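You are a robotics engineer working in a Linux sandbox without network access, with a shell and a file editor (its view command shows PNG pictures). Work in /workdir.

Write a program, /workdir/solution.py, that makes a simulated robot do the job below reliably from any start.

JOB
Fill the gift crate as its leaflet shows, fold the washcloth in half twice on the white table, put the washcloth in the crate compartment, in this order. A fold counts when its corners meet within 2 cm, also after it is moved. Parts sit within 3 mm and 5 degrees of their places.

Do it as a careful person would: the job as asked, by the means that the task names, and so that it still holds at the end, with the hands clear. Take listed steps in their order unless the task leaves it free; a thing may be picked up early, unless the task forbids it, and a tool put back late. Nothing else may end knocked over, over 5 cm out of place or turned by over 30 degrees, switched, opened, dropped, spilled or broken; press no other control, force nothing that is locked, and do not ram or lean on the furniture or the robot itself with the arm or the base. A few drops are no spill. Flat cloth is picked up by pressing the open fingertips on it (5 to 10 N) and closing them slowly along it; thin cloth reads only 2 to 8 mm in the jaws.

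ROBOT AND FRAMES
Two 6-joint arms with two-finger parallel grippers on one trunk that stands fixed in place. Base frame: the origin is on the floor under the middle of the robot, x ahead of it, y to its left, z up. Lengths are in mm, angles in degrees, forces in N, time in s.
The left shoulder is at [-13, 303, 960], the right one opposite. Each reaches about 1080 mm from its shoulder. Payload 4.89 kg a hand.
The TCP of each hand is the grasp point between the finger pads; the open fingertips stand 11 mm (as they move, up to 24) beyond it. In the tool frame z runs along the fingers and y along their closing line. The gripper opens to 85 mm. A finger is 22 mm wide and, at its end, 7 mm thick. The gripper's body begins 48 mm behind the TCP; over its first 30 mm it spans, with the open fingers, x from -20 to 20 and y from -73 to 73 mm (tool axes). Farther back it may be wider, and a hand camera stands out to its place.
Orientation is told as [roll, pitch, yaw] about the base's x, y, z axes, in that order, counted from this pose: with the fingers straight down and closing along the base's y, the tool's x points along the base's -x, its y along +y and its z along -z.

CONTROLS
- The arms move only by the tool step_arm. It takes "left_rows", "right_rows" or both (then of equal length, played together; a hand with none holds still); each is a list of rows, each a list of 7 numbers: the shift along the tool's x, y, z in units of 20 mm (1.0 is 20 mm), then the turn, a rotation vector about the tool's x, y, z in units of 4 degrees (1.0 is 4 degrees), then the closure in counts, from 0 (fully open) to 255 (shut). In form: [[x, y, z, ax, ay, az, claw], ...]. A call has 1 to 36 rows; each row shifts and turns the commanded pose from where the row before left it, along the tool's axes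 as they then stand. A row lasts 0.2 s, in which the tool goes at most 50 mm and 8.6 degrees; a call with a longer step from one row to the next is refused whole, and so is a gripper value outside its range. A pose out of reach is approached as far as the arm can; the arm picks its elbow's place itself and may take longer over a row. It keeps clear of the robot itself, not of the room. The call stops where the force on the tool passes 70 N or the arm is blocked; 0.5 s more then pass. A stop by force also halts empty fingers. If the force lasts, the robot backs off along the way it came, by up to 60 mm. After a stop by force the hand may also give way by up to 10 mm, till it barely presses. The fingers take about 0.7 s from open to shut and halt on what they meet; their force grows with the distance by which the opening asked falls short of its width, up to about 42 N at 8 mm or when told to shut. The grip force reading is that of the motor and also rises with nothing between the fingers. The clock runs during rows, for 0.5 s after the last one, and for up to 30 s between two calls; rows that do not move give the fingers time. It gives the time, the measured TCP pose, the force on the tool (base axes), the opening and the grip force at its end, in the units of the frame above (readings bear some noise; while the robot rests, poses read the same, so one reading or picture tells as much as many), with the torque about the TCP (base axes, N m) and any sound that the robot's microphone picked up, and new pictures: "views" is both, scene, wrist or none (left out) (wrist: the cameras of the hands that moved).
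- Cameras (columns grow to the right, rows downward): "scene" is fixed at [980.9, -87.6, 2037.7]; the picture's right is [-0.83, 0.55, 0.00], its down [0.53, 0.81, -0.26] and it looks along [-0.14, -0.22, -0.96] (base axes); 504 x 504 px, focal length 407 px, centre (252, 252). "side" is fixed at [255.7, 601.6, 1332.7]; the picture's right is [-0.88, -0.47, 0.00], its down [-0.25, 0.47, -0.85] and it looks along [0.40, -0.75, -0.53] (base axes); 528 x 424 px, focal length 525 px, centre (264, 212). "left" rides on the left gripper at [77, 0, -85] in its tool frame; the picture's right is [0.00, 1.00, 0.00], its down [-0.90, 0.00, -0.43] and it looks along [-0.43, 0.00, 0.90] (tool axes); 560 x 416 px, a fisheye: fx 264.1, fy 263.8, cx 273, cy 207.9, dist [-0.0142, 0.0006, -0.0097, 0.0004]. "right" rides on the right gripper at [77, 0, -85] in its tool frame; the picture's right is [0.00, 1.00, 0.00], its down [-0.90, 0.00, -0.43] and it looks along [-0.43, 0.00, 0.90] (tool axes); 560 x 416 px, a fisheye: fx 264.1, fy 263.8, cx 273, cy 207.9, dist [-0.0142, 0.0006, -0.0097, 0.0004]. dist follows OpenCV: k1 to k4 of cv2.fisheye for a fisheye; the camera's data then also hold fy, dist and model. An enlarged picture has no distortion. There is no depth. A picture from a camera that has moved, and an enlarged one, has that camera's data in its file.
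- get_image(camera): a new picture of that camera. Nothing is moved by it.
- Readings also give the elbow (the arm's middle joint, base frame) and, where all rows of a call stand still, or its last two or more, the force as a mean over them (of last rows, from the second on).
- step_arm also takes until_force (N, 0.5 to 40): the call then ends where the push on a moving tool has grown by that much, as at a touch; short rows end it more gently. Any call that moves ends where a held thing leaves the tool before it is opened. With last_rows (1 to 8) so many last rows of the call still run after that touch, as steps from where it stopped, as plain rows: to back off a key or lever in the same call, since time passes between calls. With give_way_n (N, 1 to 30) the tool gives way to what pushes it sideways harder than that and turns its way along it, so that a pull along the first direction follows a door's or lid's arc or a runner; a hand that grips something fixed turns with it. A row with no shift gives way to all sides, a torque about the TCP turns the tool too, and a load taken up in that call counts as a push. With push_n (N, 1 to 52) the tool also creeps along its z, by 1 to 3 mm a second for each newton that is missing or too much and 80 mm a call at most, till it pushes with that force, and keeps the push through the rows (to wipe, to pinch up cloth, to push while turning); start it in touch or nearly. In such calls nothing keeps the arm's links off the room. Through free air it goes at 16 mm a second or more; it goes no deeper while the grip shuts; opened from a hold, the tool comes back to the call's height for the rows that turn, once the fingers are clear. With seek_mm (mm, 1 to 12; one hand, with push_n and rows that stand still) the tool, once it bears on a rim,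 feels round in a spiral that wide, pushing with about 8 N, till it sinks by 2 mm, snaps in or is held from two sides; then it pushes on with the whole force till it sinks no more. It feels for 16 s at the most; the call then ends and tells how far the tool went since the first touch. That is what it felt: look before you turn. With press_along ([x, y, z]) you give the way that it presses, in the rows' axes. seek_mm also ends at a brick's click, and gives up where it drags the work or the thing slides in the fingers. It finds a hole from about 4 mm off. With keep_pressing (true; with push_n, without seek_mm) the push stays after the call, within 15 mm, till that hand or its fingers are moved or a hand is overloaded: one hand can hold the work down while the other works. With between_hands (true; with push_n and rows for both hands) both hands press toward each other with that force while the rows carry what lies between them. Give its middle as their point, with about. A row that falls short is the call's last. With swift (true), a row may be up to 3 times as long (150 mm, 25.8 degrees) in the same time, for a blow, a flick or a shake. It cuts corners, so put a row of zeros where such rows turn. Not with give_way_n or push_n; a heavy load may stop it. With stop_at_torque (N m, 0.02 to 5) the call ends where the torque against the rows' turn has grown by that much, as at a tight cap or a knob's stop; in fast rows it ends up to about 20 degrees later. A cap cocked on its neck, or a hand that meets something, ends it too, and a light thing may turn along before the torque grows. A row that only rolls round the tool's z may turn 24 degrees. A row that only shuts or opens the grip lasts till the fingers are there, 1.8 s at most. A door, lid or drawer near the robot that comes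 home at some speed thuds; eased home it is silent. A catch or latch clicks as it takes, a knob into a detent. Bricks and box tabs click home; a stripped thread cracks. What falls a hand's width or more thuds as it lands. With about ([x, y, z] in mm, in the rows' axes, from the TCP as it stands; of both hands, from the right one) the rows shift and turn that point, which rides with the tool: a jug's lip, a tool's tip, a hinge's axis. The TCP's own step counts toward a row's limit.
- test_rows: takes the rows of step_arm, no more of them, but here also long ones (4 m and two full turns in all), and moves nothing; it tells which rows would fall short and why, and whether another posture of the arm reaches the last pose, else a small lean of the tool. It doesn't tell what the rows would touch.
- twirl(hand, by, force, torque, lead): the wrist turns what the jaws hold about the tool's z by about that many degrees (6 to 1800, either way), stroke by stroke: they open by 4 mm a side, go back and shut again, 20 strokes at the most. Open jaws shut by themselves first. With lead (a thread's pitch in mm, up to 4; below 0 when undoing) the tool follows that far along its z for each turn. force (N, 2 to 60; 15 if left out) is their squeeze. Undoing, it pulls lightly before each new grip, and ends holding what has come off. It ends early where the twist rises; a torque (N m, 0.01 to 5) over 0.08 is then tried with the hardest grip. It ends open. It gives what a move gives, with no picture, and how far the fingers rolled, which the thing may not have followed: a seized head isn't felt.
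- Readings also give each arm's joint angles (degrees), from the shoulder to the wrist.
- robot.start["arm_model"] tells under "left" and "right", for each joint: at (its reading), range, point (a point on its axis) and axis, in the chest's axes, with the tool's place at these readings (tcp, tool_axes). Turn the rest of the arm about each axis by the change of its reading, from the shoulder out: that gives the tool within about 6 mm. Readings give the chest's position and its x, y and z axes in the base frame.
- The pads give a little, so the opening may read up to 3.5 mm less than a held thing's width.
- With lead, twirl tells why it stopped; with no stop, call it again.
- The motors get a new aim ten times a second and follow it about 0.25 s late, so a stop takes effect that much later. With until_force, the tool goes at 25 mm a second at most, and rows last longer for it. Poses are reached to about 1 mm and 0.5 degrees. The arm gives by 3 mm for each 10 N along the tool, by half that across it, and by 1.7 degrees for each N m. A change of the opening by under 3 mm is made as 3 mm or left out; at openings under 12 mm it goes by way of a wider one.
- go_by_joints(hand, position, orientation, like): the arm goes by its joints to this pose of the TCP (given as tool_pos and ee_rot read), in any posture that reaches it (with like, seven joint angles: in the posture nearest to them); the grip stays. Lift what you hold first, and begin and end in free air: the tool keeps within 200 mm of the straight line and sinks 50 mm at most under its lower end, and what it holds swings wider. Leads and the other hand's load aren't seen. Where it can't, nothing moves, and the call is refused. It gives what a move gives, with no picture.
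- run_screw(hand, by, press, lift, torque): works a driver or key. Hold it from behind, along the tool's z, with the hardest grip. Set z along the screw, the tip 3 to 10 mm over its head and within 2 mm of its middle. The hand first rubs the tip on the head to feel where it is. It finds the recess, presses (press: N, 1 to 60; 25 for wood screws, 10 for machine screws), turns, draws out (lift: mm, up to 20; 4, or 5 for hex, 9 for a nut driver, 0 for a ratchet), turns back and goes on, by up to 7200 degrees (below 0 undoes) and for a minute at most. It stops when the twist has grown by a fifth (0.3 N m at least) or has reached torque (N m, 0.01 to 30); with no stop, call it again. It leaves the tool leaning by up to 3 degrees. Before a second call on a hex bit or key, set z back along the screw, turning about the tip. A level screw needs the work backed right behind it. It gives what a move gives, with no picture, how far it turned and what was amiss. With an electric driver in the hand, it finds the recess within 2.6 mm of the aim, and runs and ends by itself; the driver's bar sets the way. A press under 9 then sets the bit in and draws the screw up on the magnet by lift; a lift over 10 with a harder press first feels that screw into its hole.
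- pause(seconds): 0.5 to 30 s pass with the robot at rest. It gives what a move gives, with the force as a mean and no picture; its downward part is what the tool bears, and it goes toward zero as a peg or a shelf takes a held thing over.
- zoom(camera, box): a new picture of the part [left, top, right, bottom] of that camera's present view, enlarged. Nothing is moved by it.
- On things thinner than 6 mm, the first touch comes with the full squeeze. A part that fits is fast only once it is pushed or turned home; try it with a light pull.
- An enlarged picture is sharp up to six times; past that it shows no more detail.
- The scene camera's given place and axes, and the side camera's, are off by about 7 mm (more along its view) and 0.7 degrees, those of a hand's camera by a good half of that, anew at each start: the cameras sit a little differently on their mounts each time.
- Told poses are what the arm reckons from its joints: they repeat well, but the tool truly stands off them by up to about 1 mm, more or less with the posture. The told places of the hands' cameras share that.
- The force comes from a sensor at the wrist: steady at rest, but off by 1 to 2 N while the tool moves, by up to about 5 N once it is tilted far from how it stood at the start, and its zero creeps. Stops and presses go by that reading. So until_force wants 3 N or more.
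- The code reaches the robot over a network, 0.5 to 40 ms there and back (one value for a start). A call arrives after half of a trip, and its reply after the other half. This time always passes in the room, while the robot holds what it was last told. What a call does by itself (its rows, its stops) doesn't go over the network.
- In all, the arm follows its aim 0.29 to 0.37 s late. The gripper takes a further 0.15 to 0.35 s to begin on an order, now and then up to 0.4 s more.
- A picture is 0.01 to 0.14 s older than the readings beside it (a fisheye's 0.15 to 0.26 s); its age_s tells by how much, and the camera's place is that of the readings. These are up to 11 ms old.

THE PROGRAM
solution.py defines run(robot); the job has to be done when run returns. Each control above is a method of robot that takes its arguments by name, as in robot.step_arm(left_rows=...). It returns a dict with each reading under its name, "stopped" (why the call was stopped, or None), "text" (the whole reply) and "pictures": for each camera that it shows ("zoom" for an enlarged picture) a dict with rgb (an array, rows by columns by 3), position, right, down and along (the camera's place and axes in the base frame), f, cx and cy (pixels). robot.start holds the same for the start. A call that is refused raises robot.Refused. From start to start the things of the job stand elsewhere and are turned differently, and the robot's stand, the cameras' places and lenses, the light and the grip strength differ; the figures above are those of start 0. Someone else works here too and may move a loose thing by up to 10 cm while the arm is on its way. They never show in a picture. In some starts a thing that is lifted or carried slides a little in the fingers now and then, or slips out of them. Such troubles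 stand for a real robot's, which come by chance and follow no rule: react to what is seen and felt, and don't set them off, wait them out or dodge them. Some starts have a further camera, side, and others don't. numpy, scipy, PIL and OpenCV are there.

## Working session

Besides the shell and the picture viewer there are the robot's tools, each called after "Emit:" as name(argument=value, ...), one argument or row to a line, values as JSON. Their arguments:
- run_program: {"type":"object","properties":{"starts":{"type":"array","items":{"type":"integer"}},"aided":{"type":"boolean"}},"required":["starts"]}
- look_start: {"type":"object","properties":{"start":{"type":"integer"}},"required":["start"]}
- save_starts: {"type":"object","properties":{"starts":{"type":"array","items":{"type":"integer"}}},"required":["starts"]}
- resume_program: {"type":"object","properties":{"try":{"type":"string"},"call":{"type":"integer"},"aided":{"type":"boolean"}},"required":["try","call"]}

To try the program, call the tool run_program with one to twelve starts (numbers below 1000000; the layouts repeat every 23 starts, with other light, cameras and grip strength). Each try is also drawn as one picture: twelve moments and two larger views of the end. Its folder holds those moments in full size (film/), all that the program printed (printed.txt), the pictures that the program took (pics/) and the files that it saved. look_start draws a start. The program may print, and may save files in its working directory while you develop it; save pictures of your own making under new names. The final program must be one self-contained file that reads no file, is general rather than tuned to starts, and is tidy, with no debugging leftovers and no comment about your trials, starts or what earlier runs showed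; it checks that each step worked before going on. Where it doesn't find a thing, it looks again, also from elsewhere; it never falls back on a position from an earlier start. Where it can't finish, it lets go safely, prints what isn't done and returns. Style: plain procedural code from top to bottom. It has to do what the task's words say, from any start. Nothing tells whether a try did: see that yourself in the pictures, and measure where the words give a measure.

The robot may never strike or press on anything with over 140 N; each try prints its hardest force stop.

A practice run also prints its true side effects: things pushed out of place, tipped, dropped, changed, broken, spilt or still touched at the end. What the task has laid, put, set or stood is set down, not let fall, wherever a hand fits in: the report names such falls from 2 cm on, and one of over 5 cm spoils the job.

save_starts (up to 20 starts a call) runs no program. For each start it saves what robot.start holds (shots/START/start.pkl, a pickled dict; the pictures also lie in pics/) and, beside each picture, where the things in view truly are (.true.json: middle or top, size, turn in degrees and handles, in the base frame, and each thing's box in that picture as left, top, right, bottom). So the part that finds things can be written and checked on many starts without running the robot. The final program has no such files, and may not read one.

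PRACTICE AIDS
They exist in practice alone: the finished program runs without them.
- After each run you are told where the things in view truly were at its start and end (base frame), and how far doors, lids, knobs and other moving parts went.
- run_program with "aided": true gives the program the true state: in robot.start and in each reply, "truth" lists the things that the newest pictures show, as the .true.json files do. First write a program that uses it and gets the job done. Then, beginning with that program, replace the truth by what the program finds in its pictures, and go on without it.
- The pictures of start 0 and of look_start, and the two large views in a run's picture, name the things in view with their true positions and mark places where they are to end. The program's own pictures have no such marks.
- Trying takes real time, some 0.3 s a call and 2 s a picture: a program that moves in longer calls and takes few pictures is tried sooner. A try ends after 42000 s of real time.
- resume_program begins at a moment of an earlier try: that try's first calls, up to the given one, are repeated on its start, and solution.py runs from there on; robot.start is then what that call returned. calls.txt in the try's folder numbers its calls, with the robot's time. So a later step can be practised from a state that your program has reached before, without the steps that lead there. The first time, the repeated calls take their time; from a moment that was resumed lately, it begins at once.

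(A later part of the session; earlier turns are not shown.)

```bash
cd /workdir; ls runs | sed 's/.*start//' | sort -n | uniq | tr '\n' ' '; echo; cat dev/p/i_cloth.py
```

```text
0 1 2 3 4 5 6 7 8 9 10 11 12 13 14 15 16 17 18 19 20 21 22 23 24 25 26 27 28 29 30 31 32 33 34 36 38 40 42 43 44 45 46 47 48 49 50 51 52 53 54 55 56 57 58 61 65 68 69 70 71 72 73 74 75 76 77 78 79 80 88 91 92 93 94 95 96 97 98 99 100 101 102 103 104 105 111 114 115 116 117 118 119 120 121 122 123 124 125 126 134 135 137 138 157 160 161 180 184 203 207 226 230 249 253 272 300 301 302 303 304 305 306 307 308 309 310 311 

# ---------------------------------------------------------------- handling the cloth

def work_place():
    """The point on the table's front edge behind which the cloth is folded."""
    return np.array([table['front'], work_line(), TABLE])


def in_reach(hand, point, yaw, roll=0, width=0):
    """The pose with the fingertips on the point that is in reach and leans least."""
    for tilt in sorted(range(-40, 41, 5), key=abs):
        pose = tip_pose(point, yaw, roll, tilt, width)
        if reachable(hand, pose) and reachable(hand, pose + 90 * RISE):
            return pose + RISE * (11 * abs(np.sin(np.radians(tilt))) + (width / 2 + 7) * abs(np.sin(np.radians(roll))))
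    return None


def in_crate(points, margin=4):
    return np.all(np.abs(carried(np.linalg.inv(world['crate']), points)) < np.add((100, 180, 34), margin), axis=1)


def tips(hand):
    return carried(measured(hand), UP * tip_length(0))


def has_cloth(*hands, least=1.5):
    return all(jaws[hand] == 0 and now[hand + '_grip_width'] > least for hand in hands)


def pinch(robot, hand, pose, width, drift=0):
    """Presses the open fingertips on the cloth, shuts them slowly, shifting by drift as they go, and lifts a little."""
    move(robot, {hand: pose + 30 * RISE}, step=20, width=width)
    idle = now[hand + '_force'][2]
    move(robot, {hand: pose + 3 * RISE}, step=14)
    slide = measured(hand)[:3, :3].T @ toward(pose[3] + 90) * drift / 8 / 20
    rows = [[0, 0, 0, 0, 0, 0, closure(width)]] * 3
    rows += [[*map(float, slide), 0, 0, 0, closure(each)] for each in np.linspace(width, 10, 9)[1:]]
    rows += [[0, 0, 0, 0, 0, 0, closure(0)]] * 4
    jaws[hand] = 0
    now.update(robot.step_arm(**{hand + '_rows': rows}, push_n=max(2, 7 + idle), press_along=downward(hand)))
    LOG('pinched', hand, tips(hand) - [0, 0, 740], 'tilt', pose[5], 'yaw %.0f' % pose[3], now[hand + '_grip_width'], now['stopped'] or '')
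    move(robot, {hand: here(hand) + 20 * RISE}, step=10)


def let_go(robot, hands, width):
    grip(robot, hands, width)
    risen = {hand: here(hand) + 25 * RISE for hand in hands}
    move(robot, risen, step=12)
    move(robot, {hand: pose + RISE * max(0, 865 - pose[2]) for hand, pose in risen.items()})


def calibrate_other(robot):
    """Calibrates the camera of the hand that has not been at work yet."""
    hand = other_hand(lead_hand())
    park(robot, lead_hand())
    target = world['crate'][:3, 3] + [0, 100, 0]
    for turn in (-8, 12, -28):
        view = look_at(robot, hand, target, heading(target - shoulder(hand)) - heading(table['axes'][:, 0]) + turn, 350)
        find_fingers(view)
        quality = calibrate([view], 0.01)
        LOG('calibrated', hand, quality, mount[hand][:3, 3])
        if quality > 0.55:
            return park(robot, hand)
    raise RuntimeError("the %s hand's camera cannot be calibrated" % hand)


# ---------------------------------------------------------------- the first fold

def corner_grip(hand, corner):
    """The pose for pinching a corner, with the outer finger beside the edge toward the other hand."""
    edge = wrapped(heading(corner['left' if hand == 'right' else 'right']) + 90 * SIDE[hand]) - 90 * SIDE[hand]
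    point = corner['point'] + 15 * toward(edge) + 17 * toward(edge + 90 * SIDE[hand]) + 2 * UP
    if point[0] < table['front'] + 5:
        return None
    poses = (in_reach(hand, point, edge + turn, 0, 44) for turn in (0, 10, -10, 20, -20, 30, -30))
    return next((pose for pose in poses if pose is not None and not in_crate(carried(frame(pose), hand_points(60))).any()), None)


def within_reach(hand, corners):
    return [corner for corner in corners if corner_grip(hand, corner) is not None]


def take_corner(robot, hand, corner):
    """Looks at a corner from close by and pinches it. Gives the corner's merit, or None if the hand does not hold it."""
    for _ in range(3):
        pose = corner_grip(hand, corner)
        if pose is None or not go_over(robot, hand, pose + 75 * RISE, level=840, width=70):
            return None
        expected, corner = corner['point'], corner_near(look(robot, hand), corner['point'], 45)
        if corner is None:
            return None
        LOG('corner', hand, CERR(corner['point']), 'merit %.1f' % corner['merit'], 'moved %.0f' % np.linalg.norm(corner['point'] - expected))
        pose = corner_grip(hand, corner)
        if pose is not None and np.linalg.norm(corner['point'] - expected) < 20:
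            pinch(robot, hand, pose, 44)
            if has_cloth(hand):
                return corner['merit']
    return None


def fetch(robot, corner):
    """Draws a corner with the left hand to where the right one can take it. Tells whether it came along."""
    held = take_corner(robot, 'left', corner) is not None
    if held:
        end = np.array([table['front'] + 40, world['crate'][1, 3] + 228, TABLE + 14])
        held = move(robot, {'left': tip_pose(end, heading(tips('left') - end) - 50)}, step=15) and has_cloth('left')
    let_go(robot, ['left'], 50)
    CLOG('fetched')
    return held


def draw_out(robot, way, slack):
    """Draws the corner in the right hand along the way by the slack, or as far as the crate and the table's edge allow."""
    goal = here('right')
    for gone in np.linspace(0, min(slack, 120), 13):
        pose = tip_pose(tips('right') + gone * way, aim['right'][3], 0, 25)
        if pose[0] < table['front'] - 55 or in_crate(carried(frame(pose), hand_points(0)), 15).any():
            break
        goal = pose
    move(robot, {'right': goal}, step=15)


def take_edge(robot, corners):
    """Takes two neighbouring corners, one in each hand, drawing out the slack between them. Gives the lesser merit, or None."""
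    pair = best_pair(within_reach('right', corners), corners)
    first = pair and take_corner(robot, 'right', pair[0])
    if first is None:
        return None
    way = pair[1]['point'] - pair[0]['point']
    slack = CLOTH - np.linalg.norm(way)
    if slack > 20:
        draw_out(robot, -unit(way), slack)
        view = look_at(robot, 'left', pair[1]['point'] - 30 * unit(way), -60 - heading(table['axes'][:, 0]), 230)
        held = {'point': tips('right') - 15 * unit(way), 'left': unit(way), 'merit': 0}
        pair = best_pair([held], within_reach('left', corners_of(view)))
        CLOG('pulled')
    second = pair and take_corner(robot, 'left', pair[1])
    return min(first, second) if second is not None and has_cloth('right') else None


def both_at(point, span, lean=0, turn=0):
    """Poses of both hands that hold an edge level across a point, each leaning forward as near to lean as its arm allows."""
    poses = {}
    for hand in HANDS:
        tip = point + span / 2 * toward(turn + 90 * SIDE[hand])
        leans = sorted(range(-40, 60), key=lambda each: abs(each - lean))
        choices = [tip_pose(tip, turn - 90 * SIDE[hand], SIDE[hand] * each) for each in leans]
        poses[hand] = next((pose for pose in choices if 215 < arm_layout(hand, pose)[0] < STRETCH + 10), choices[0])
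    return poses


def draw_flat(robot):
    """Hangs the cloth by the held edge and draws it over the table's front edge, so that it lies flat behind the hands.

    Where reach is short, the hands rise instead of going far. Gives the span between them.
    """
    front, span = work_place(), CLOTH - 33
    narrow = np.clip(np.linalg.norm(tips('left') - tips('right')) - 10, 200, span - 10)
    raised = {hand: here(hand) + [-20, 0, 60, 0, 0, 0] for hand in HANDS}
    move(robot, raised, both_at(front + [20, 0, 230], narrow), both_at(front + [-50, 0, 260], narrow), step=30)
    if not move(robot, both_at(front + [-50, 0, 260], span), step=5, until_force=5):
        span = np.clip(np.linalg.norm(tips('left') - tips('right')) - 8, narrow, span)
    LOG('span %.0f' % span, now['left_force'], now['right_force'])
    way = ((-50, 50, 0), (40, 40, 10), (140, 150, 0) if cramped() else (262, 25, 33))
    legs = [both_at(front + [x, 0, z], span, lean) for x, z, lean in way]
    if not move(robot, *legs, step=25):
        move(robot, legs[-1], step=25)
    return span


def fold_back(robot, span, clean):
    """Lifts the held edge to see the two free corners. If the edge is held cleanly, lays it on them, else flat again.

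    Tells whether the cloth was spread.
    """
    front = work_place()
    CLOG('drawn')
    way = ((135, 90, 0), (105, 100, 0)) if cramped() else ((205, 65, 25), (150, 100, 10))
    move(robot, *[both_at(front + [x, 0, z], span, lean) for x, z, lean in way], step=20)
    left, right = (corner_near(look(robot, hand), front + [35, SIDE[hand] * CLOTH / 2, 4], 60) for hand in HANDS)
    CLOG('top of arc')
    edge = np.zeros(3) if None in (left, right) else left['point'] - right['point']
    spread = abs(np.linalg.norm(edge) - CLOTH) < 18 and has_cloth(*HANDS)
    if not spread or not (clean or cramped()) or FORCE('arc'):
        LOG('LAID FLAT', spread, clean)
        move(robot, both_at(front + [100, 0, 25], span) if cramped() else both_at(front + [262, 0, 25], span, 33), step=20)
        return spread
    LOG('free corners', CERR(left['point']), CERR(right['point']), 'length %.0f' % np.linalg.norm(edge))
    turn = heading(edge) - 90
    end = right['point'] + edge / 2 + 28 * toward(turn) - (6 if cramped() else 9.5) * unit(edge) + 13 * UP
    return move(robot, both_at(end + [30, 0, 38], span - 22, 0, turn), both_at(end, span - 22, 0, turn), step=15)


def fold_forward(robot, view, least_merit):
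    """Spreads the cloth and, unless a corner is lumpy or twisted, folds its far side onto its near side.

    Corners out of reach are fetched, and one that finds no partner is drawn aside. Tells whether that brought it on.
    """
    corners = corners_of(view)
    if corners and not within_reach('right', corners):
        return fetch(robot, (best_pair(corners, corners) or corners)[0])
    park(robot, 'left')
    merit, spread = take_edge(robot, corners), False
    if merit is not None:
        thin = all(now[hand + '_grip_width'] < 9 for hand in HANDS)
        span = draw_flat(robot)
        spread = has_cloth(*HANDS) and fold_back(robot, span, thin and merit > least_merit and span > CLOTH - 38)
    elif has_cloth('right') and not cramped():
        park(robot, 'left')
        aside = [230, -70, 40] if tips('right')[0] < table['front'] + 40 else [70, -110, 25]
        move(robot, {'right': tip_pose(work_place() + aside, 30, 0, 10)}, step=15)
    let_go(robot, HANDS, 50)
    park(robot, other_hand(lead_hand()))
    return spread


# ---------------------------------------------------------------- the second fold

def fold_across(robot, hand, pose, size):
    """Folds the left end of the doubled cloth onto its right end. Tells whether the hand held both layers all the way."""
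    yaw = heading(pose[:, 0])

    def inset(corner, left, up):
        return corner + pose[:3, :3] @ [60, left, up]

    above = in_reach(hand, inset(carried(pose, [-size[0] / 2, size[1] / 2, 0]), -21, 8), yaw, -10, 50)
    if above is None or not go_over(robot, hand, above + 70 * RISE, width=50):
        return False
    corner = open_corner(look(robot, hand), pose, size, 1)
    grasp = None if corner is None else in_reach(hand, inset(corner, -17, 8), yaw, -10, 50)
    if grasp is None:
        return False
    pinch(robot, hand, grasp, 50, -20)
    if not has_cloth(hand, least=5.5):
        move(robot, {hand: grasp - [*9 * pose[:3, 1], 0, 0, 0]}, step=10)
        return False

    def arc(corner, *points):
        start, end = inset(carried(pose, [-size[0] / 2, size[1] / 2, 0]), -21, 8), inset(corner, 44, 26) + 1.5 * pose[:3, 0]
        return [{hand: tip_pose(start + share * (end - start) + rise * UP, yaw, roll, grasp[5])} for share, rise, roll in points]

    corner = carried(pose, [-size[0] / 2, -size[1] / 2, 0])
    move(robot, *arc(corner, (0.3, 63, -5), (0.6, 87, 0), (0.75, 66, 0)), step=18)
    seen = open_corner(look(robot, hand), pose, size, -1)
    CLOG('arc2'); LOG('seen', None if seen is None else seen - corner, None if seen is None else CERR(seen))
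    return move(robot, *arc(corner if seen is None else seen, (0.85, 46, 0), (1, 0, 0)), step=18) and has_cloth(hand)


def fold_again(robot, pose, size):
    hand = nearest_hand(work_place())
    park(robot, other_hand(hand))
    done = fold_across(robot, hand, pose, size)
    let_go(robot, [hand], 40)
    park(robot, other_hand(lead_hand()))
    return done


# ---------------------------------------------------------------- folding till it is done

def cloth_shape(robot):
    """Looks at the cloth. Gives the view, its rectangle's pose and size, and how often it is folded."""
    hand = lead_hand()
    for outlook in ((200, 80), (200, 260), (200, -250), (50, 0)):
        view = look_at(robot, hand, work_place() + [*(outlook + chance.uniform(-15, 15, 2)), 0], 0, 340)
        pose, size, fill = oblong_of(view, 8)
        for _ in range(2):
            if pose is not None and cut_off(view):
                view = look_at(robot, hand, pose[:3, 3], 0, 340)
                pose, size, fill = oblong_of(view, 8)
        if fill > 0.8 and size[0] < 175 and size[1] < 310:
            view = look_at(robot, hand, pose[:3, 3], 0, 260)
            pose, size, fill = oblong_of(view, 8)
        if pose is not None:
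            LOG('oblong', size, '%.2f' % fill); CLOG('SHAPE')
            halved = 128 < size[0] < 158 and fill > 0.86
            return view, pose, size, 2 if halved and 132 < size[1] < 175 else 1 if halved and 268 < size[1] < 303 else 0
    raise RuntimeError('the washcloth is not to be seen')


def pinch_on_top(robot, hand, pose):
    """Feels for the top of the cloth over a pose on the table, and pinches it there. Tells whether the hand got there."""
    if pose is None or not go_over(robot, hand, pose + 100 * RISE, width=44):
        return False
    move(robot, {hand: pose}, step=5, until_force=4)
    pinch(robot, hand, here(hand), 44)
    return True


def unfold(robot, pose, size):
    """Turns both folds back, the last one first, so that the two lowest corners lie open."""
    hand = nearest_hand(work_place())
    park(robot, other_hand(hand))
    x, y = size / 2
    for start, end in (([x - 30, 48 - y, 0], [x - 30, 3 * y - 38, 15]), ([30 - x, y, 0], [3 * x - 45, y, 15])):
        start, end = carried(pose, [start, end])
        grasp = in_reach(hand, start, heading(pose[:, 0]), 0, 44)
        if pinch_on_top(robot, hand, grasp):
            arc = [start + share * (end - start) + rise * UP for share, rise in ((0.25, 75), (0.6, 90), (1, 0))]
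            move(robot, *[{hand: tip_pose(point, grasp[3], 0, 15)} for point in arc], step=18)
            let_go(robot, [hand], 44)
            CLOG('unfolded')
    park(robot, other_hand(lead_hand()))


def stir(robot, view):
    """Draws the cloth by one of its flanks across the free part of the table, so that other corners come to light."""
    hand = lead_hand()
    outline = outline_of(view, 10)
    if outline is None:
        return
    middle = outline.mean(0)
    flanks = sorted(outline[::15], key=lambda point: np.linalg.norm(point - middle) + chance.uniform(0, 30))
    points = [point + 25 * unit(middle - point) for point in flanks if point[0] > table['front'] + 40]
    poses = (in_reach(hand, point * (1 - UP) + TABLE * UP, wrapped(heading(point - middle) + 90, 180), 0, 44) for point in points)
    pose = next((pose for pose in poses if pose is not None), None)
    LOG('STIR', pose)
    if not pinch_on_top(robot, hand, pose):
        return
    start, ends = tips(hand), [np.array([table['front'] + x, free_line() + y, TABLE + 40]) for x in (85, 240) for y in (-70, 170)]
    end = max(ends, key=lambda end: np.linalg.norm(end - start) + (end - start) @ unit(start - middle))
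    move(robot, {hand: here(hand) + 90 * RISE}, {hand: tip_pose(end, pose[3], 0, pose[5])}, step=20)
    let_go(robot, [hand], 50)


def fold_cloth(robot):
    """Goes on from whatever shape the cloth has till it lies on the table, folded twice."""
    failures = 0
    for tries in range(16):
        view, pose, size, folds = cloth_shape(robot)
        bunched = folds == 0 and size.max() < 185
        if failures > 1 + folds or bunched or in_crate(outline_of(view, 8)).sum() > 40:
            stir(robot, view)
            failures = 0
        elif folds == 2:
            if size[1] < 162 and layers_meet(view, pose, size, 14) and not FORCE('arc2'):
                return pose, size
            unfold(robot, pose, size)
        else:
            done = fold_again(robot, pose, size) if folds else fold_forward(robot, view, -2.1 - 0.2 * tries)
            failures = 0 if done else failures + 1
    raise RuntimeError('the washcloth does not come to lie folded twice')


# ---------------------------------------------------------------- carrying the folded cloth

def shove(robot, first, last, width):
    """Slides the open fingers over the table from one pose to the other, and lifts them off backward."""
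    hand = lead_hand()
    back = last + [*10 * unit(first[:3] - last[:3]), 0, 0, 0]
    way = [{hand: pose} for pose in (first, last, back + 10 * RISE, back + 60 * RISE)]
    return go_over(robot, hand, first + 45 * RISE, width=width) and move(robot, *way, step=10)


def push_out(robot, pose, size):
    """Pushes the folded cloth till its open side stands out over the table's front edge. Tells whether it does."""
    hand = lead_hand()
    first = in_reach(hand, carried(pose, [size[0] / 2 + 30, 0, 2]), heading(pose[:, 0]), 0, 85)
    overhang, travel = table['front'] + size[0] / 2 - pose[0, 3], 23
    if first is None or in_crate(carried(frame(first), hand_points(85))).any():
        return overhang > 12
    wanted = 29 if cramped() else 36
    for _ in range(4):
        LOG('overhang %.0f' % overhang, size); CLOG('PUSHED')
        if overhang > wanted - 13:
            break
        travel += wanted - overhang
        shove(robot, first, first + [-travel, pose[1, 3] - first[1], 0, -first[3], 0, 0], 85)
        outline = outline_of(look_at(robot, hand, np.array([table['front'] + 10, pose[1, 3], TABLE]), 0, 220), 12)
        if outline is None:
            return False
        overhang = table['front'] - np.min(outline[np.abs(outline[:, 1] - pose[1, 3]) < 30, 0], initial=table['front'])
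    return overhang > wanted - 17


def push_aside(robot, pose, size):
    """Pushes the overhanging cloth along the edge if it lies too near the arm's shoulder to be clamped. Tells whether it did."""
    excess = pose[1, 3] - (shoulder('left')[1] - 350)
    if not cramped() or excess < 0:
        return False
    first = tip_pose([table['front'] + 49, pose[1, 3] + size[1] / 2 + 30, TABLE + 2], -90, 0, 0, 70)
    shove(robot, first, first - [0, excess + 45, 0, 0, 0, 0], 70)
    return True


def scoop_pose(point, lean, width, turn=0):
    """The pose of a hand, pointing forward with one finger over the other, that has the lower pad's tip at the point."""
    pose = tip_pose(point, 90 + turn, -lean, 0, width)
    return pose - [*frame(pose)[:3, 1] * width / 2, 0, 0, 0]


def clamp(robot, y):
    """Gets the lower finger under the overhanging side of the cloth and shuts on it. Tells whether it has all layers."""
    hand = lead_hand()

    def at(x, z, lean, width):
        return {hand: scoop_pose(np.array([table['front'] + x, y, TABLE + z]), lean, width)}

    go_over(robot, hand, np.array([table['front'] + 70, y, 930, 90, 0, 0]), width=85)
    if not go_over(robot, hand, at(-68, -30, 74, 85)[hand], level=900):
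        return False
    if not move(robot, at(-9, -30, 74, 85), at(-7, 3, 78, 85), step=14):
        return False
    move(robot, at(-7, 3, 78, 45), step=5, width=45)
    move(robot, at(-3, 8, 40, 45), step=5)
    for width in (33, 21, 0):
        move(robot, at(-3, 8, 40, max(width, 10)), step=3, width=width)
    grip(robot, [hand], 0)
    CLOG('clamped'); LOG('width', now[hand + '_grip_width'], now[hand + '_force'])
    return has_cloth(hand, least=5.5)


def unclamp(robot):
    """Opens the fingers, draws the lower one away from under the cloth, and rises."""
    hand = lead_hand()
    CLOG('laid')
    back = np.array([*measured(hand)[:3, 2], 0, 0, 0])
    loose = here(hand) + 1.5 * back
    move(robot, {hand: loose}, step=4, width=max(jaws[hand], 36))
    loose[0] -= 14
    move(robot, {hand: loose}, {hand: loose - 30 * back}, {hand: loose - 30 * back + 60 * RISE}, step=6)


def lay_in(robot, goal):
    """Lifts the clamped cloth and lays it down, beginning at the far side of the goal. Tells whether it was held all the way."""
    hand = lead_hand()
    way = [{hand: scoop_pose(carried(goal, [x, 0, z]), 40, 10, heading(goal[:, 0]))} for x, z in ((55, 195), (55, 125), (32, 88), (-13, 52), (-36, 24))]
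    start = here(hand)
    return (move(robot, {hand: start + [35, 0, 70, 0, 0, 0]}, {hand: start + [85, 0, 185, 0, 0, 0]}, step=20)
            and move(robot, way[0], step=25) and has_cloth(hand) and move(robot, *way[1:], step=10))


def in_compartment(robot):
    """Looks whether the cloth lies between the compartment's walls, with no layer standing out from the others."""
    hand = lead_hand()
    view = look_at(robot, hand, carried(world['crate'], [0, 80, 20]), 0, 240)
    track_crate(view)
    pose, size, fill = oblong_of(view, 22)
    CLOG('END'); LOG('oblong', size, '%.2f' % fill)
    if fill < 0.85 or size.min() < 125 or size.max() > 158 or not layers_meet(view, pose, size, 28):
        return False
    x, y, _ = carried(np.linalg.inv(world['crate']), outline_of(view, 22)).T
    LOG('extent', x.min().round(), x.max().round(), y.min().round(), y.max().round())
    return np.abs(x).max() < 99 and -20 < y.min() and y.max() < 179


def put_cloth(robot):
    for _ in range(5):
        pose, size = fold_cloth(robot)
        if not push_out(robot, pose, size) or push_aside(robot, pose, size):
            continue
        clamped = clamp(robot, pose[1, 3] - 12)
        if clamped:
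            lay_in(robot, world['crate'] @ placed([0, 66, 6]))
        unclamp(robot)
        if clamped and in_compartment(robot):
            return
    raise RuntimeError('the washcloth does not lie folded in the compartment')
```

```bash
cd /workdir/dev; cat p/a_head.py p/b_geom.py p/c_move.py p/h_clothsee.py p/j_run.py
```

```text
"""Fills the gift crate, folds the washcloth twice and lays it into the crate's compartment.

Places are in the table's axes: x from its front edge away from the robot, y along that edge to the left, z up.
A hand's pose is [x, y, z, yaw, roll, tilt]: the TCP, the heading across the closing line, and the leans about that
heading and about the closing line. A thing's pose is a 4 x 4 matrix with its origin in the middle of its foot.
"""
import cv2
import numpy as np
from scipy.ndimage import gaussian_filter1d, maximum_filter1d
from scipy.spatial.transform import Rotation

HANDS = ('left', 'right')
SIDE = {'left': 1, 'right': -1}
UP = np.array([0.0, 0.0, 1.0])
RISE = np.array([0.0, 0.0, 1.0, 0.0, 0.0, 0.0])
DOWN = np.diag([-1.0, 1.0, -1.0])
TABLE = 740.0       # height of the white table
WALL = 322.0        # the room's wall runs this far to the right of the crate's middle
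CLOTH = 280.0       # side of the washcloth
STRETCH = 785.0     # longest span from shoulder to wrist that is planned with

# The parts in the leaflet's order: size, height at which each is gripped, and its seat in the crate's axes.
SIZE = {'dish': (90, 56, 20), 'soap': (72, 45, 25), 'jar': (42, 42, 56), 'tablet': (48, 48, 24), 'vial': (26, 26, 64)}
GRIP_AT = {'dish': 15, 'soap': 17, 'jar': 38, 'tablet': 17, 'vial': 37}
SEAT = {'dish': (-40, -74, 12), 'jar': (46, -60, 12), 'tablet': (46, -132, 12), 'vial': (-40, -148, 12)}
DRUMS = {'jar': ((0, 44, 21), (44, 55.4, 20.7)), 'tablet': ((0, 23.4, 23.8),), 'vial': ((0, 44, 13), (52, 64, 9))}

# The crate's walls, divider, insert and floor: x from, to, y from, to, and height.
CRATE = ((-100, -94, -180, 180, 34), (94, 100, -180, 180, 34), (-100, 100, -180, -174, 34), (-100, 100, 174, 180, 34),
         (-94, 94, -20, -15, 26), (-94, 94, -174, -20, 20), (-94, 94, -15, 174, 6))

# Colours against the white of the table: hue from, to, and least strength.
COLOUR = {'dish': (-62, -25, 0.22), 'soap': (-88, -65, 0.3), 'jar': (50, 95, 0.11), 'tablet': (10, 42, 0.22),
          'vial': (-168, -125, 0.16), 'crate': (-69, -46, 0.15), 'cloth': (160, 195, 0.22)}

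chance = np.random.default_rng(0)
aim = {}            # pose that each hand was last sent to
jaws = {}           # commanded opening of each hand
now = {}            # newest readings
mount = {}          # how each camera sits off its told pose
white = {}          # what white looks like to each camera
wood = {}           # how red the crate's wood looks to each camera
table = {}          # the turn from the robot's axes to the table's, and where the front edge runs
world = {}          # pose of each thing as last seen
seated = {}         # pose, in the crate's axes, of each part that sits in its seat


# ---------------------------------------------------------------- geometry

def unit(v):
    return v / np.maximum(np.linalg.norm(v, axis=-1, keepdims=True), 1e-9)


def heading(v):
    return np.degrees(np.arctan2(v[1], v[0]))


def toward(angle):
    return np.array([np.cos(np.radians(angle)), np.sin(np.radians(angle)), 0.0])


def wrapped(angle, period=360):
    return (angle + period / 2) % period - period / 2


def placed(position, turn=(0, 0, 0)):
    """The 4 x 4 matrix of a position and a rotation vector in degrees."""
    matrix = np.eye(4)
    matrix[:3, :3] = Rotation.from_rotvec(turn, degrees=True).as_matrix()
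    matrix[:3, 3] = position
    return matrix


def carried(matrix, points):
    return np.asarray(points, float) @ matrix[:3, :3].T + matrix[:3, 3]


def frame(pose):
    matrix = placed(pose[:3])
    matrix[:3, :3] = Rotation.from_euler('ZXY', [pose[3], pose[4], -pose[5]], degrees=True).as_matrix() @ DOWN
    return matrix


def pose_of(matrix):
    yaw, roll, pitch = Rotation.from_matrix(matrix[:3, :3] @ DOWN).as_euler('ZXY', degrees=True)
    return np.array([*matrix[:3, 3], yaw, roll, -pitch])


def tip_length(width):
    return np.interp(width, [0, 20, 40, 60, 85], [24, 23.6, 22, 18.5, 11])


def tip_pose(point, yaw, roll=0, tilt=0, width=0):
    """The pose that has the middle between the fingertips at the point."""
    pose = np.array([*point, yaw, roll, tilt], float)
    pose[:3] -= tip_length(width) * frame(pose)[:3, 2]
    return pose


def hand_points(width):
    """Points on the skin of the fingers, the gripper's body and its camera, in tool axes."""
    tip = tip_length(width)
    fingers = [(x * half, side * (width / 2 + y * thick), tip - back)
               for back, half, thick in ((0, 11, 8), (5, 11, 10), (16, 11, 12), (28, 13, 16), (38, 14, 22), (50, 20, 32))
               for x in (-1, 0, 1) for y in (0, 1) for side in (-1, 1)]
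    body = [(x * deep, y * wide, z) for z, deep, wide in ((-48, 20, 66), (-78, 38, 66), (-120, 42, 42))
            for x in (-1, 0, 1) for y in (-1, -0.5, 0, 0.5, 1)]
    camera = [(x, y, z) for x in (55, 100) for y in (-24, 0, 24) for z in (-72, -115)]
    return np.array(fingers + body + camera)


OPEN_HAND = hand_points(70)


def shoulder(hand):
    return carried(table['axes'], [60, 420 * SIDE[hand], 960])


def nearest_hand(point):
    return min(HANDS, key=lambda hand: np.linalg.norm(shoulder(hand) - point))


def lead_hand():
    """The hand that does what one hand can do alone."""
    return nearest_hand(world['crate'][:3, 3])


def other_hand(hand):
    return 'left' if hand == 'right' else 'right'


def free_line():
    """The y of the middle of the table's free part, to the left of the crate."""
    return max(world['crate'][1, 3] + 365, shoulder('left')[1] - 480)


def cramped():
    """Whether the right arm stands so far off that it reaches only the table's front, close beside the crate."""
    return lead_hand() == 'left'


def work_line():
    """The y at which the cloth is folded."""
    return world['crate'][1, 3] + 330 if cramped() else free_line()


def arm_layout(hand, pose):
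    """For a pose: the span from shoulder to wrist, the last joint's angle, the gap to the wall, and the forearm's end."""
    tool = frame(pose)
    wrist = tool[:3, 3] - 242 * tool[:3, 2]
    out = wrist - shoulder(hand)
    swing = heading(out) + SIDE[hand] * np.degrees(np.arcsin(134 / max(np.hypot(*out[:2]), 134)))
    across = toward(swing + 90)
    forearm = wrist - 100 * unit(np.cross(tool[:3, 2], across)) + SIDE[hand] * 134 * across
    rightmost = min(forearm[1] - 70, wrist[1] - 62, carried(tool, OPEN_HAND)[:, 1].min())
    gap = rightmost - world['crate'][1, 3] + WALL if 'crate' in world else np.inf
    return np.linalg.norm(forearm - shoulder(hand)), swing - pose[3], gap, forearm


def reachable(hand, pose):
    span, last_joint, gap, forearm = arm_layout(hand, pose)
    off_table = forearm[2] > TABLE + 110 or forearm[0] < table['front'] - 60
    return span < STRETCH and abs(last_joint) < 165 and gap > 0 and off_table

# ---------------------------------------------------------------- motion

def measured(hand):
    turn = Rotation.from_euler('xyz', now[hand + '_ee_rot'], degrees=True).as_matrix() @ DOWN
    matrix = placed(now[hand + '_tool_pos'])
    matrix[:3, :3] = turn
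    return table['axes'] @ matrix


def here(hand):
    pose = pose_of(measured(hand))
    pose[3] = aim[hand][3] + wrapped(pose[3] - aim[hand][3])
    return pose


def downward(hand):
    return [float(value) for value in -measured(hand)[2, :3]]


def closure(width):
    return float(np.clip((85 - width) * 3, 0, 255))


def rows_through(hand, poses):
    rows, before = [], measured(hand)
    for pose in poses:
        step = np.linalg.inv(before) @ frame(pose)
        turn = Rotation.from_matrix(step[:3, :3]).as_rotvec(degrees=True)
        rows.append([*map(float, step[:3, 3] / 20), *map(float, turn / 4), closure(jaws[hand])])
        before = frame(pose)
    return rows


def in_bounds(hand, pose):
    """The pose, shifted where need be so that the arm reaches it and stays off the wall."""
    pose = np.array(pose, float)
    for _ in range(3):
        span, _, gap, _ = arm_layout(hand, pose)
        pose[:2] -= max(0, span - STRETCH - 18) * unit(pose[:2] - shoulder(hand)[:2])
        pose[1] += max(0, -gap)
    return pose


def steps_between(begin, end, step):
    """Even steps from one list of poses to another: none longer than step, none turning by more than a row can."""
    change = np.array(end) - begin
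    count = max(1, np.linalg.norm(change[:, :3], axis=1).max() / step, np.linalg.norm(change[:, 3:], axis=1).max() / 7)
    return list(np.linspace(begin, end, int(np.ceil(count - 1e-6)) + 1)[1:])


def move(robot, *legs, step=40, width=None, **options):
    """Moves the hands through legs of the form {hand: pose}. Tells whether they got there without a stop."""
    hands = list(legs[0])
    way = [np.array([here(hand) for hand in hands])]
    for leg in legs:
        for poses in steps_between(way[-1], [leg[hand] for hand in hands], step):
            way += steps_between(way[-1], [in_bounds(hand, pose) for hand, pose in zip(hands, poses)], 49)
    if width is not None:
        jaws.update({hand: width for hand in hands})
    for first in range(1, len(way), 36):
        chunk = dict(zip(hands, np.swapaxes(way[first:first + 36], 0, 1)))
        now.update(robot.step_arm(**{hand + '_rows': rows_through(hand, chunk[hand]) for hand in hands}, **options))
        aim.update({hand: chunk[hand][-1] for hand in hands})
        astray = any(np.linalg.norm(here(hand)[:3] - aim[hand][:3]) > 20 for hand in hands)
        LOG('move', [(h[0], aim[h].round(1).tolist(), (here(h) - aim[h]).round(1).tolist(), now[h + '_force'], now[h + '_moment'], now[h + '_grip_width']) for h in hands], (now['stopped'] or '')[:70], 'ASTRAY' * astray, NOISE())
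        if now['stopped'] or astray:
            return False
    return True


def grip(robot, hands, width):
    jaws.update({hand: width for hand in hands})
    now.update(robot.step_arm(**{hand + '_rows': [[0, 0, 0, 0, 0, 0, closure(width)]] * 3 for hand in hands}))
    LOG('grip', width, [(now[h + '_grip_width'], now[h + '_grip_force'], now[h + '_force']) for h in hands], NOISE())

# ---------------------------------------------------------------- seeing the cloth

def outline_of(view, height):
    """The cloth's outline at that height over the table: counter-clockwise, with a point each millimetre."""
    grid, share = plan_view(view, 'cloth', world['crate'][:3, 3] + [-60, 300, 0], (300, 450), height, 1)
    mask = cv2.morphologyEx(np.uint8(cv2.GaussianBlur(share, (0, 0), 1) > 0.5), cv2.MORPH_OPEN, np.ones((5, 5)))
    contours = [each for each in cv2.findContours(mask, cv2.RETR_EXTERNAL, cv2.CHAIN_APPROX_NONE)[0] if cv2.contourArea(each) > 2000]
    if not contours:
        return None
    points = grid[0, 0, :2] + max(contours, key=cv2.contourArea)[::-1, 0]
    points = gaussian_filter1d(points, 1.5, axis=0, mode='wrap')
    length = np.cumsum(np.linalg.norm(points - np.roll(points, 1, axis=0), axis=1))
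    along = np.arange(0, length[-1])
    return np.column_stack([*(np.interp(along, length, each, period=length[-1]) for each in points.T), 0 * along + TABLE + height])


def cut_off(view):
    """Whether the cloth runs out of the picture or behind the fingers."""
    outline = outline_of(view, 8)
    return not in_sight(view, outline + 10 * unit(outline - outline.mean(0))).all()


def straight(points):
    """The line through a run of points: its middle, its direction, and how far the points stray from it."""
    middle = points.mean(0)
    way = np.linalg.svd(points - middle, full_matrices=False)[2][0]
    return middle, way * np.sign(way @ (points[-1] - points[0])), np.std(np.cross(points - middle, way)[:, 2])


def corners_of(view):
    """The corners of the cloth's outline, with the edges toward either hand and a merit for being square and flat."""
    outline = outline_of(view, 4)
    if outline is None:
        return []
    ahead, behind = (unit(np.roll(outline, shift, axis=0) - outline) for shift in (-14, 14))
    sharpness = np.where(np.cross(ahead, behind)[:, 2] > 0, (ahead * behind).sum(1), -1)
    corners = []
    for index in np.flatnonzero((sharpness > -0.6) & (sharpness == maximum_filter1d(sharpness, 25, mode='wrap'))):
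        runs = [outline.take(index + sign * np.arange(5, 29), axis=0, mode='wrap') for sign in (1, -1)]
        (a, right, stray), (b, left, other_stray) = map(straight, runs)
        beside = np.vstack([runs[0] - 6 * left, runs[1] - 6 * right])
        if np.cross(right, left)[2] < 0.5 or not in_sight(view, beside).all():
            continue
        point = a + right * np.cross(b - a, left)[2] / np.cross(right, left)[2]
        inside = point + np.mgrid[6:42:2, 6:42:2].T @ np.array([right, left])
        shade = np.log(sample(view['tones'], project(view, inside))[..., 0])
        flaws = [abs(right @ left) * 2, stray + other_stray, np.linalg.norm(point - outline[index]) / 5, 25 * np.hypot(*np.gradient(shade)).mean()]
        corners.append({'point': point, 'left': left, 'right': right, 'merit': -sum(flaws), 'outline': outline})
    return corners


def corner_near(view, point, span):
    """The best corner within span of a point, if there is a fair one."""
    near = [each for each in corners_of(view) if np.linalg.norm(each['point'] - point) < span and each['merit'] > -5]
    return max(near, key=lambda each: each['merit'] - np.linalg.norm(each['point'] - point) / 15, default=None)


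def best_pair(rights, lefts):
    """The two corners, for the right and the left hand, that are most likely the ends of one edge."""
    def merit(pair):
        right, left = pair
        length = np.linalg.norm(left['point'] - right['point'])
        way = (left['point'] - right['point']) / length
        bulge = np.cross(way, left['outline'] - left['point'])[:, 2].max()
        return (right['merit'] + left['merit'] + 3 * (right['left'] - left['right']) @ way + 4 * way[1]
                - max(180 - length, length - CLOTH, 0) / 10 - bulge / 12)

    pairs = [(right, left) for right in rights for left in lefts if np.linalg.norm(right['point'] - left['point']) > 120]
    return max(pairs, key=merit, default=None)


def oblong_of(view, height):
    """The rectangle round the cloth: its pose with x pointing away from the robot, its size, and how well it is filled."""
    outline = outline_of(view, height)
    if outline is None:
        return None, np.zeros(2), 0.0
    yaw = wrapped(cv2.minAreaRect(np.float32(outline[:, :2]))[2], 90)
    pose = placed([*outline[:, :2].mean(0), TABLE], (0, 0, yaw))
    local = carried(np.linalg.inv(pose), outline)[:, :2]
    low, high = local.min(0), local.max(0)
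    return pose @ placed([*(low + high) / 2, 0]), high - low, cv2.contourArea(np.float32(local)) / np.prod(high - low)


def open_corner(view, pose, size, side):
    """Where the open side of the doubled cloth meets its left (1) or right (-1) end, if that is to be seen."""
    outline = outline_of(view, 6)
    if outline is None:
        return None
    outline = outline[in_sight(view, outline - 5 * pose[:3, 0] + 5 * side * pose[:3, 1])]
    x, y = (carried(np.linalg.inv(pose), outline)[:, :2] * [1, -side] + size / 2).T
    on_side, on_end = x[(np.abs(y - 36) < 18) & (np.abs(x) < 25)], y[(np.abs(x - 28) < 18) & (np.abs(y) < 25)]
    if min(len(on_side), len(on_end)) < 12:
        return None
    return carried(pose, [np.median(on_side) - size[0] / 2, side * (size[1] / 2 - np.median(on_end)), 0])


def layers_meet(view, pose, size, height):
    """Whether the top layer of the twice folded cloth reaches its open corner: no edge shows well inside the outline."""
    grid = np.dstack([*np.mgrid[0:70, 0:70] - size[:, None, None] / 2, np.full((70, 70), height)])
    shade = np.log(sample(view['tones'], project(view, carried(pose, grid)))[..., 0])
    profiles = np.array([shade[14:50].mean(0), shade[:, 24:60].mean(1)])
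    return np.abs(gaussian_filter1d(profiles, 1.5, order=1)[:, 23:50]).max() < 0.012

# ---------------------------------------------------------------- the job

def withdraw(robot):
    """Sets down what a hand may still hold, and lifts both hands clear."""
    for hand in HANDS:
        if now[hand + '_grip_width'] > jaws[hand] + 1.5:
            move(robot, {hand: here(hand) + RISE * (TABLE + 30 - here(hand)[2])}, step=5, until_force=4)
            grip(robot, [hand], min(now[hand + '_grip_width'] + 20, 85))
        move(robot, {hand: here(hand) + RISE * max(0, 960 - here(hand)[2])}, step=20)


def run(robot):
    for notes in (mount, white, wood, table, world, seated):
        notes.clear()
    table['axes'] = np.eye(4)
    now.update(robot.start)
    aim.update({hand: pose_of(measured(hand)) for hand in HANDS})
    jaws.update({hand: 85 for hand in HANDS})
    try:
        survey(robot)
        fill_crate(robot)
        calibrate_other(robot)
        put_cloth(robot)
        print('The crate is filled, and the washcloth lies folded in its compartment.')
    except Exception as trouble:
        LOG('FAILED', trouble)
        print('Stopped: %s. Not in place: %s.' % (trouble, ', '.join([name for name in SIZE if name not in seated] + ['washcloth'])))
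    withdraw(robot)
```

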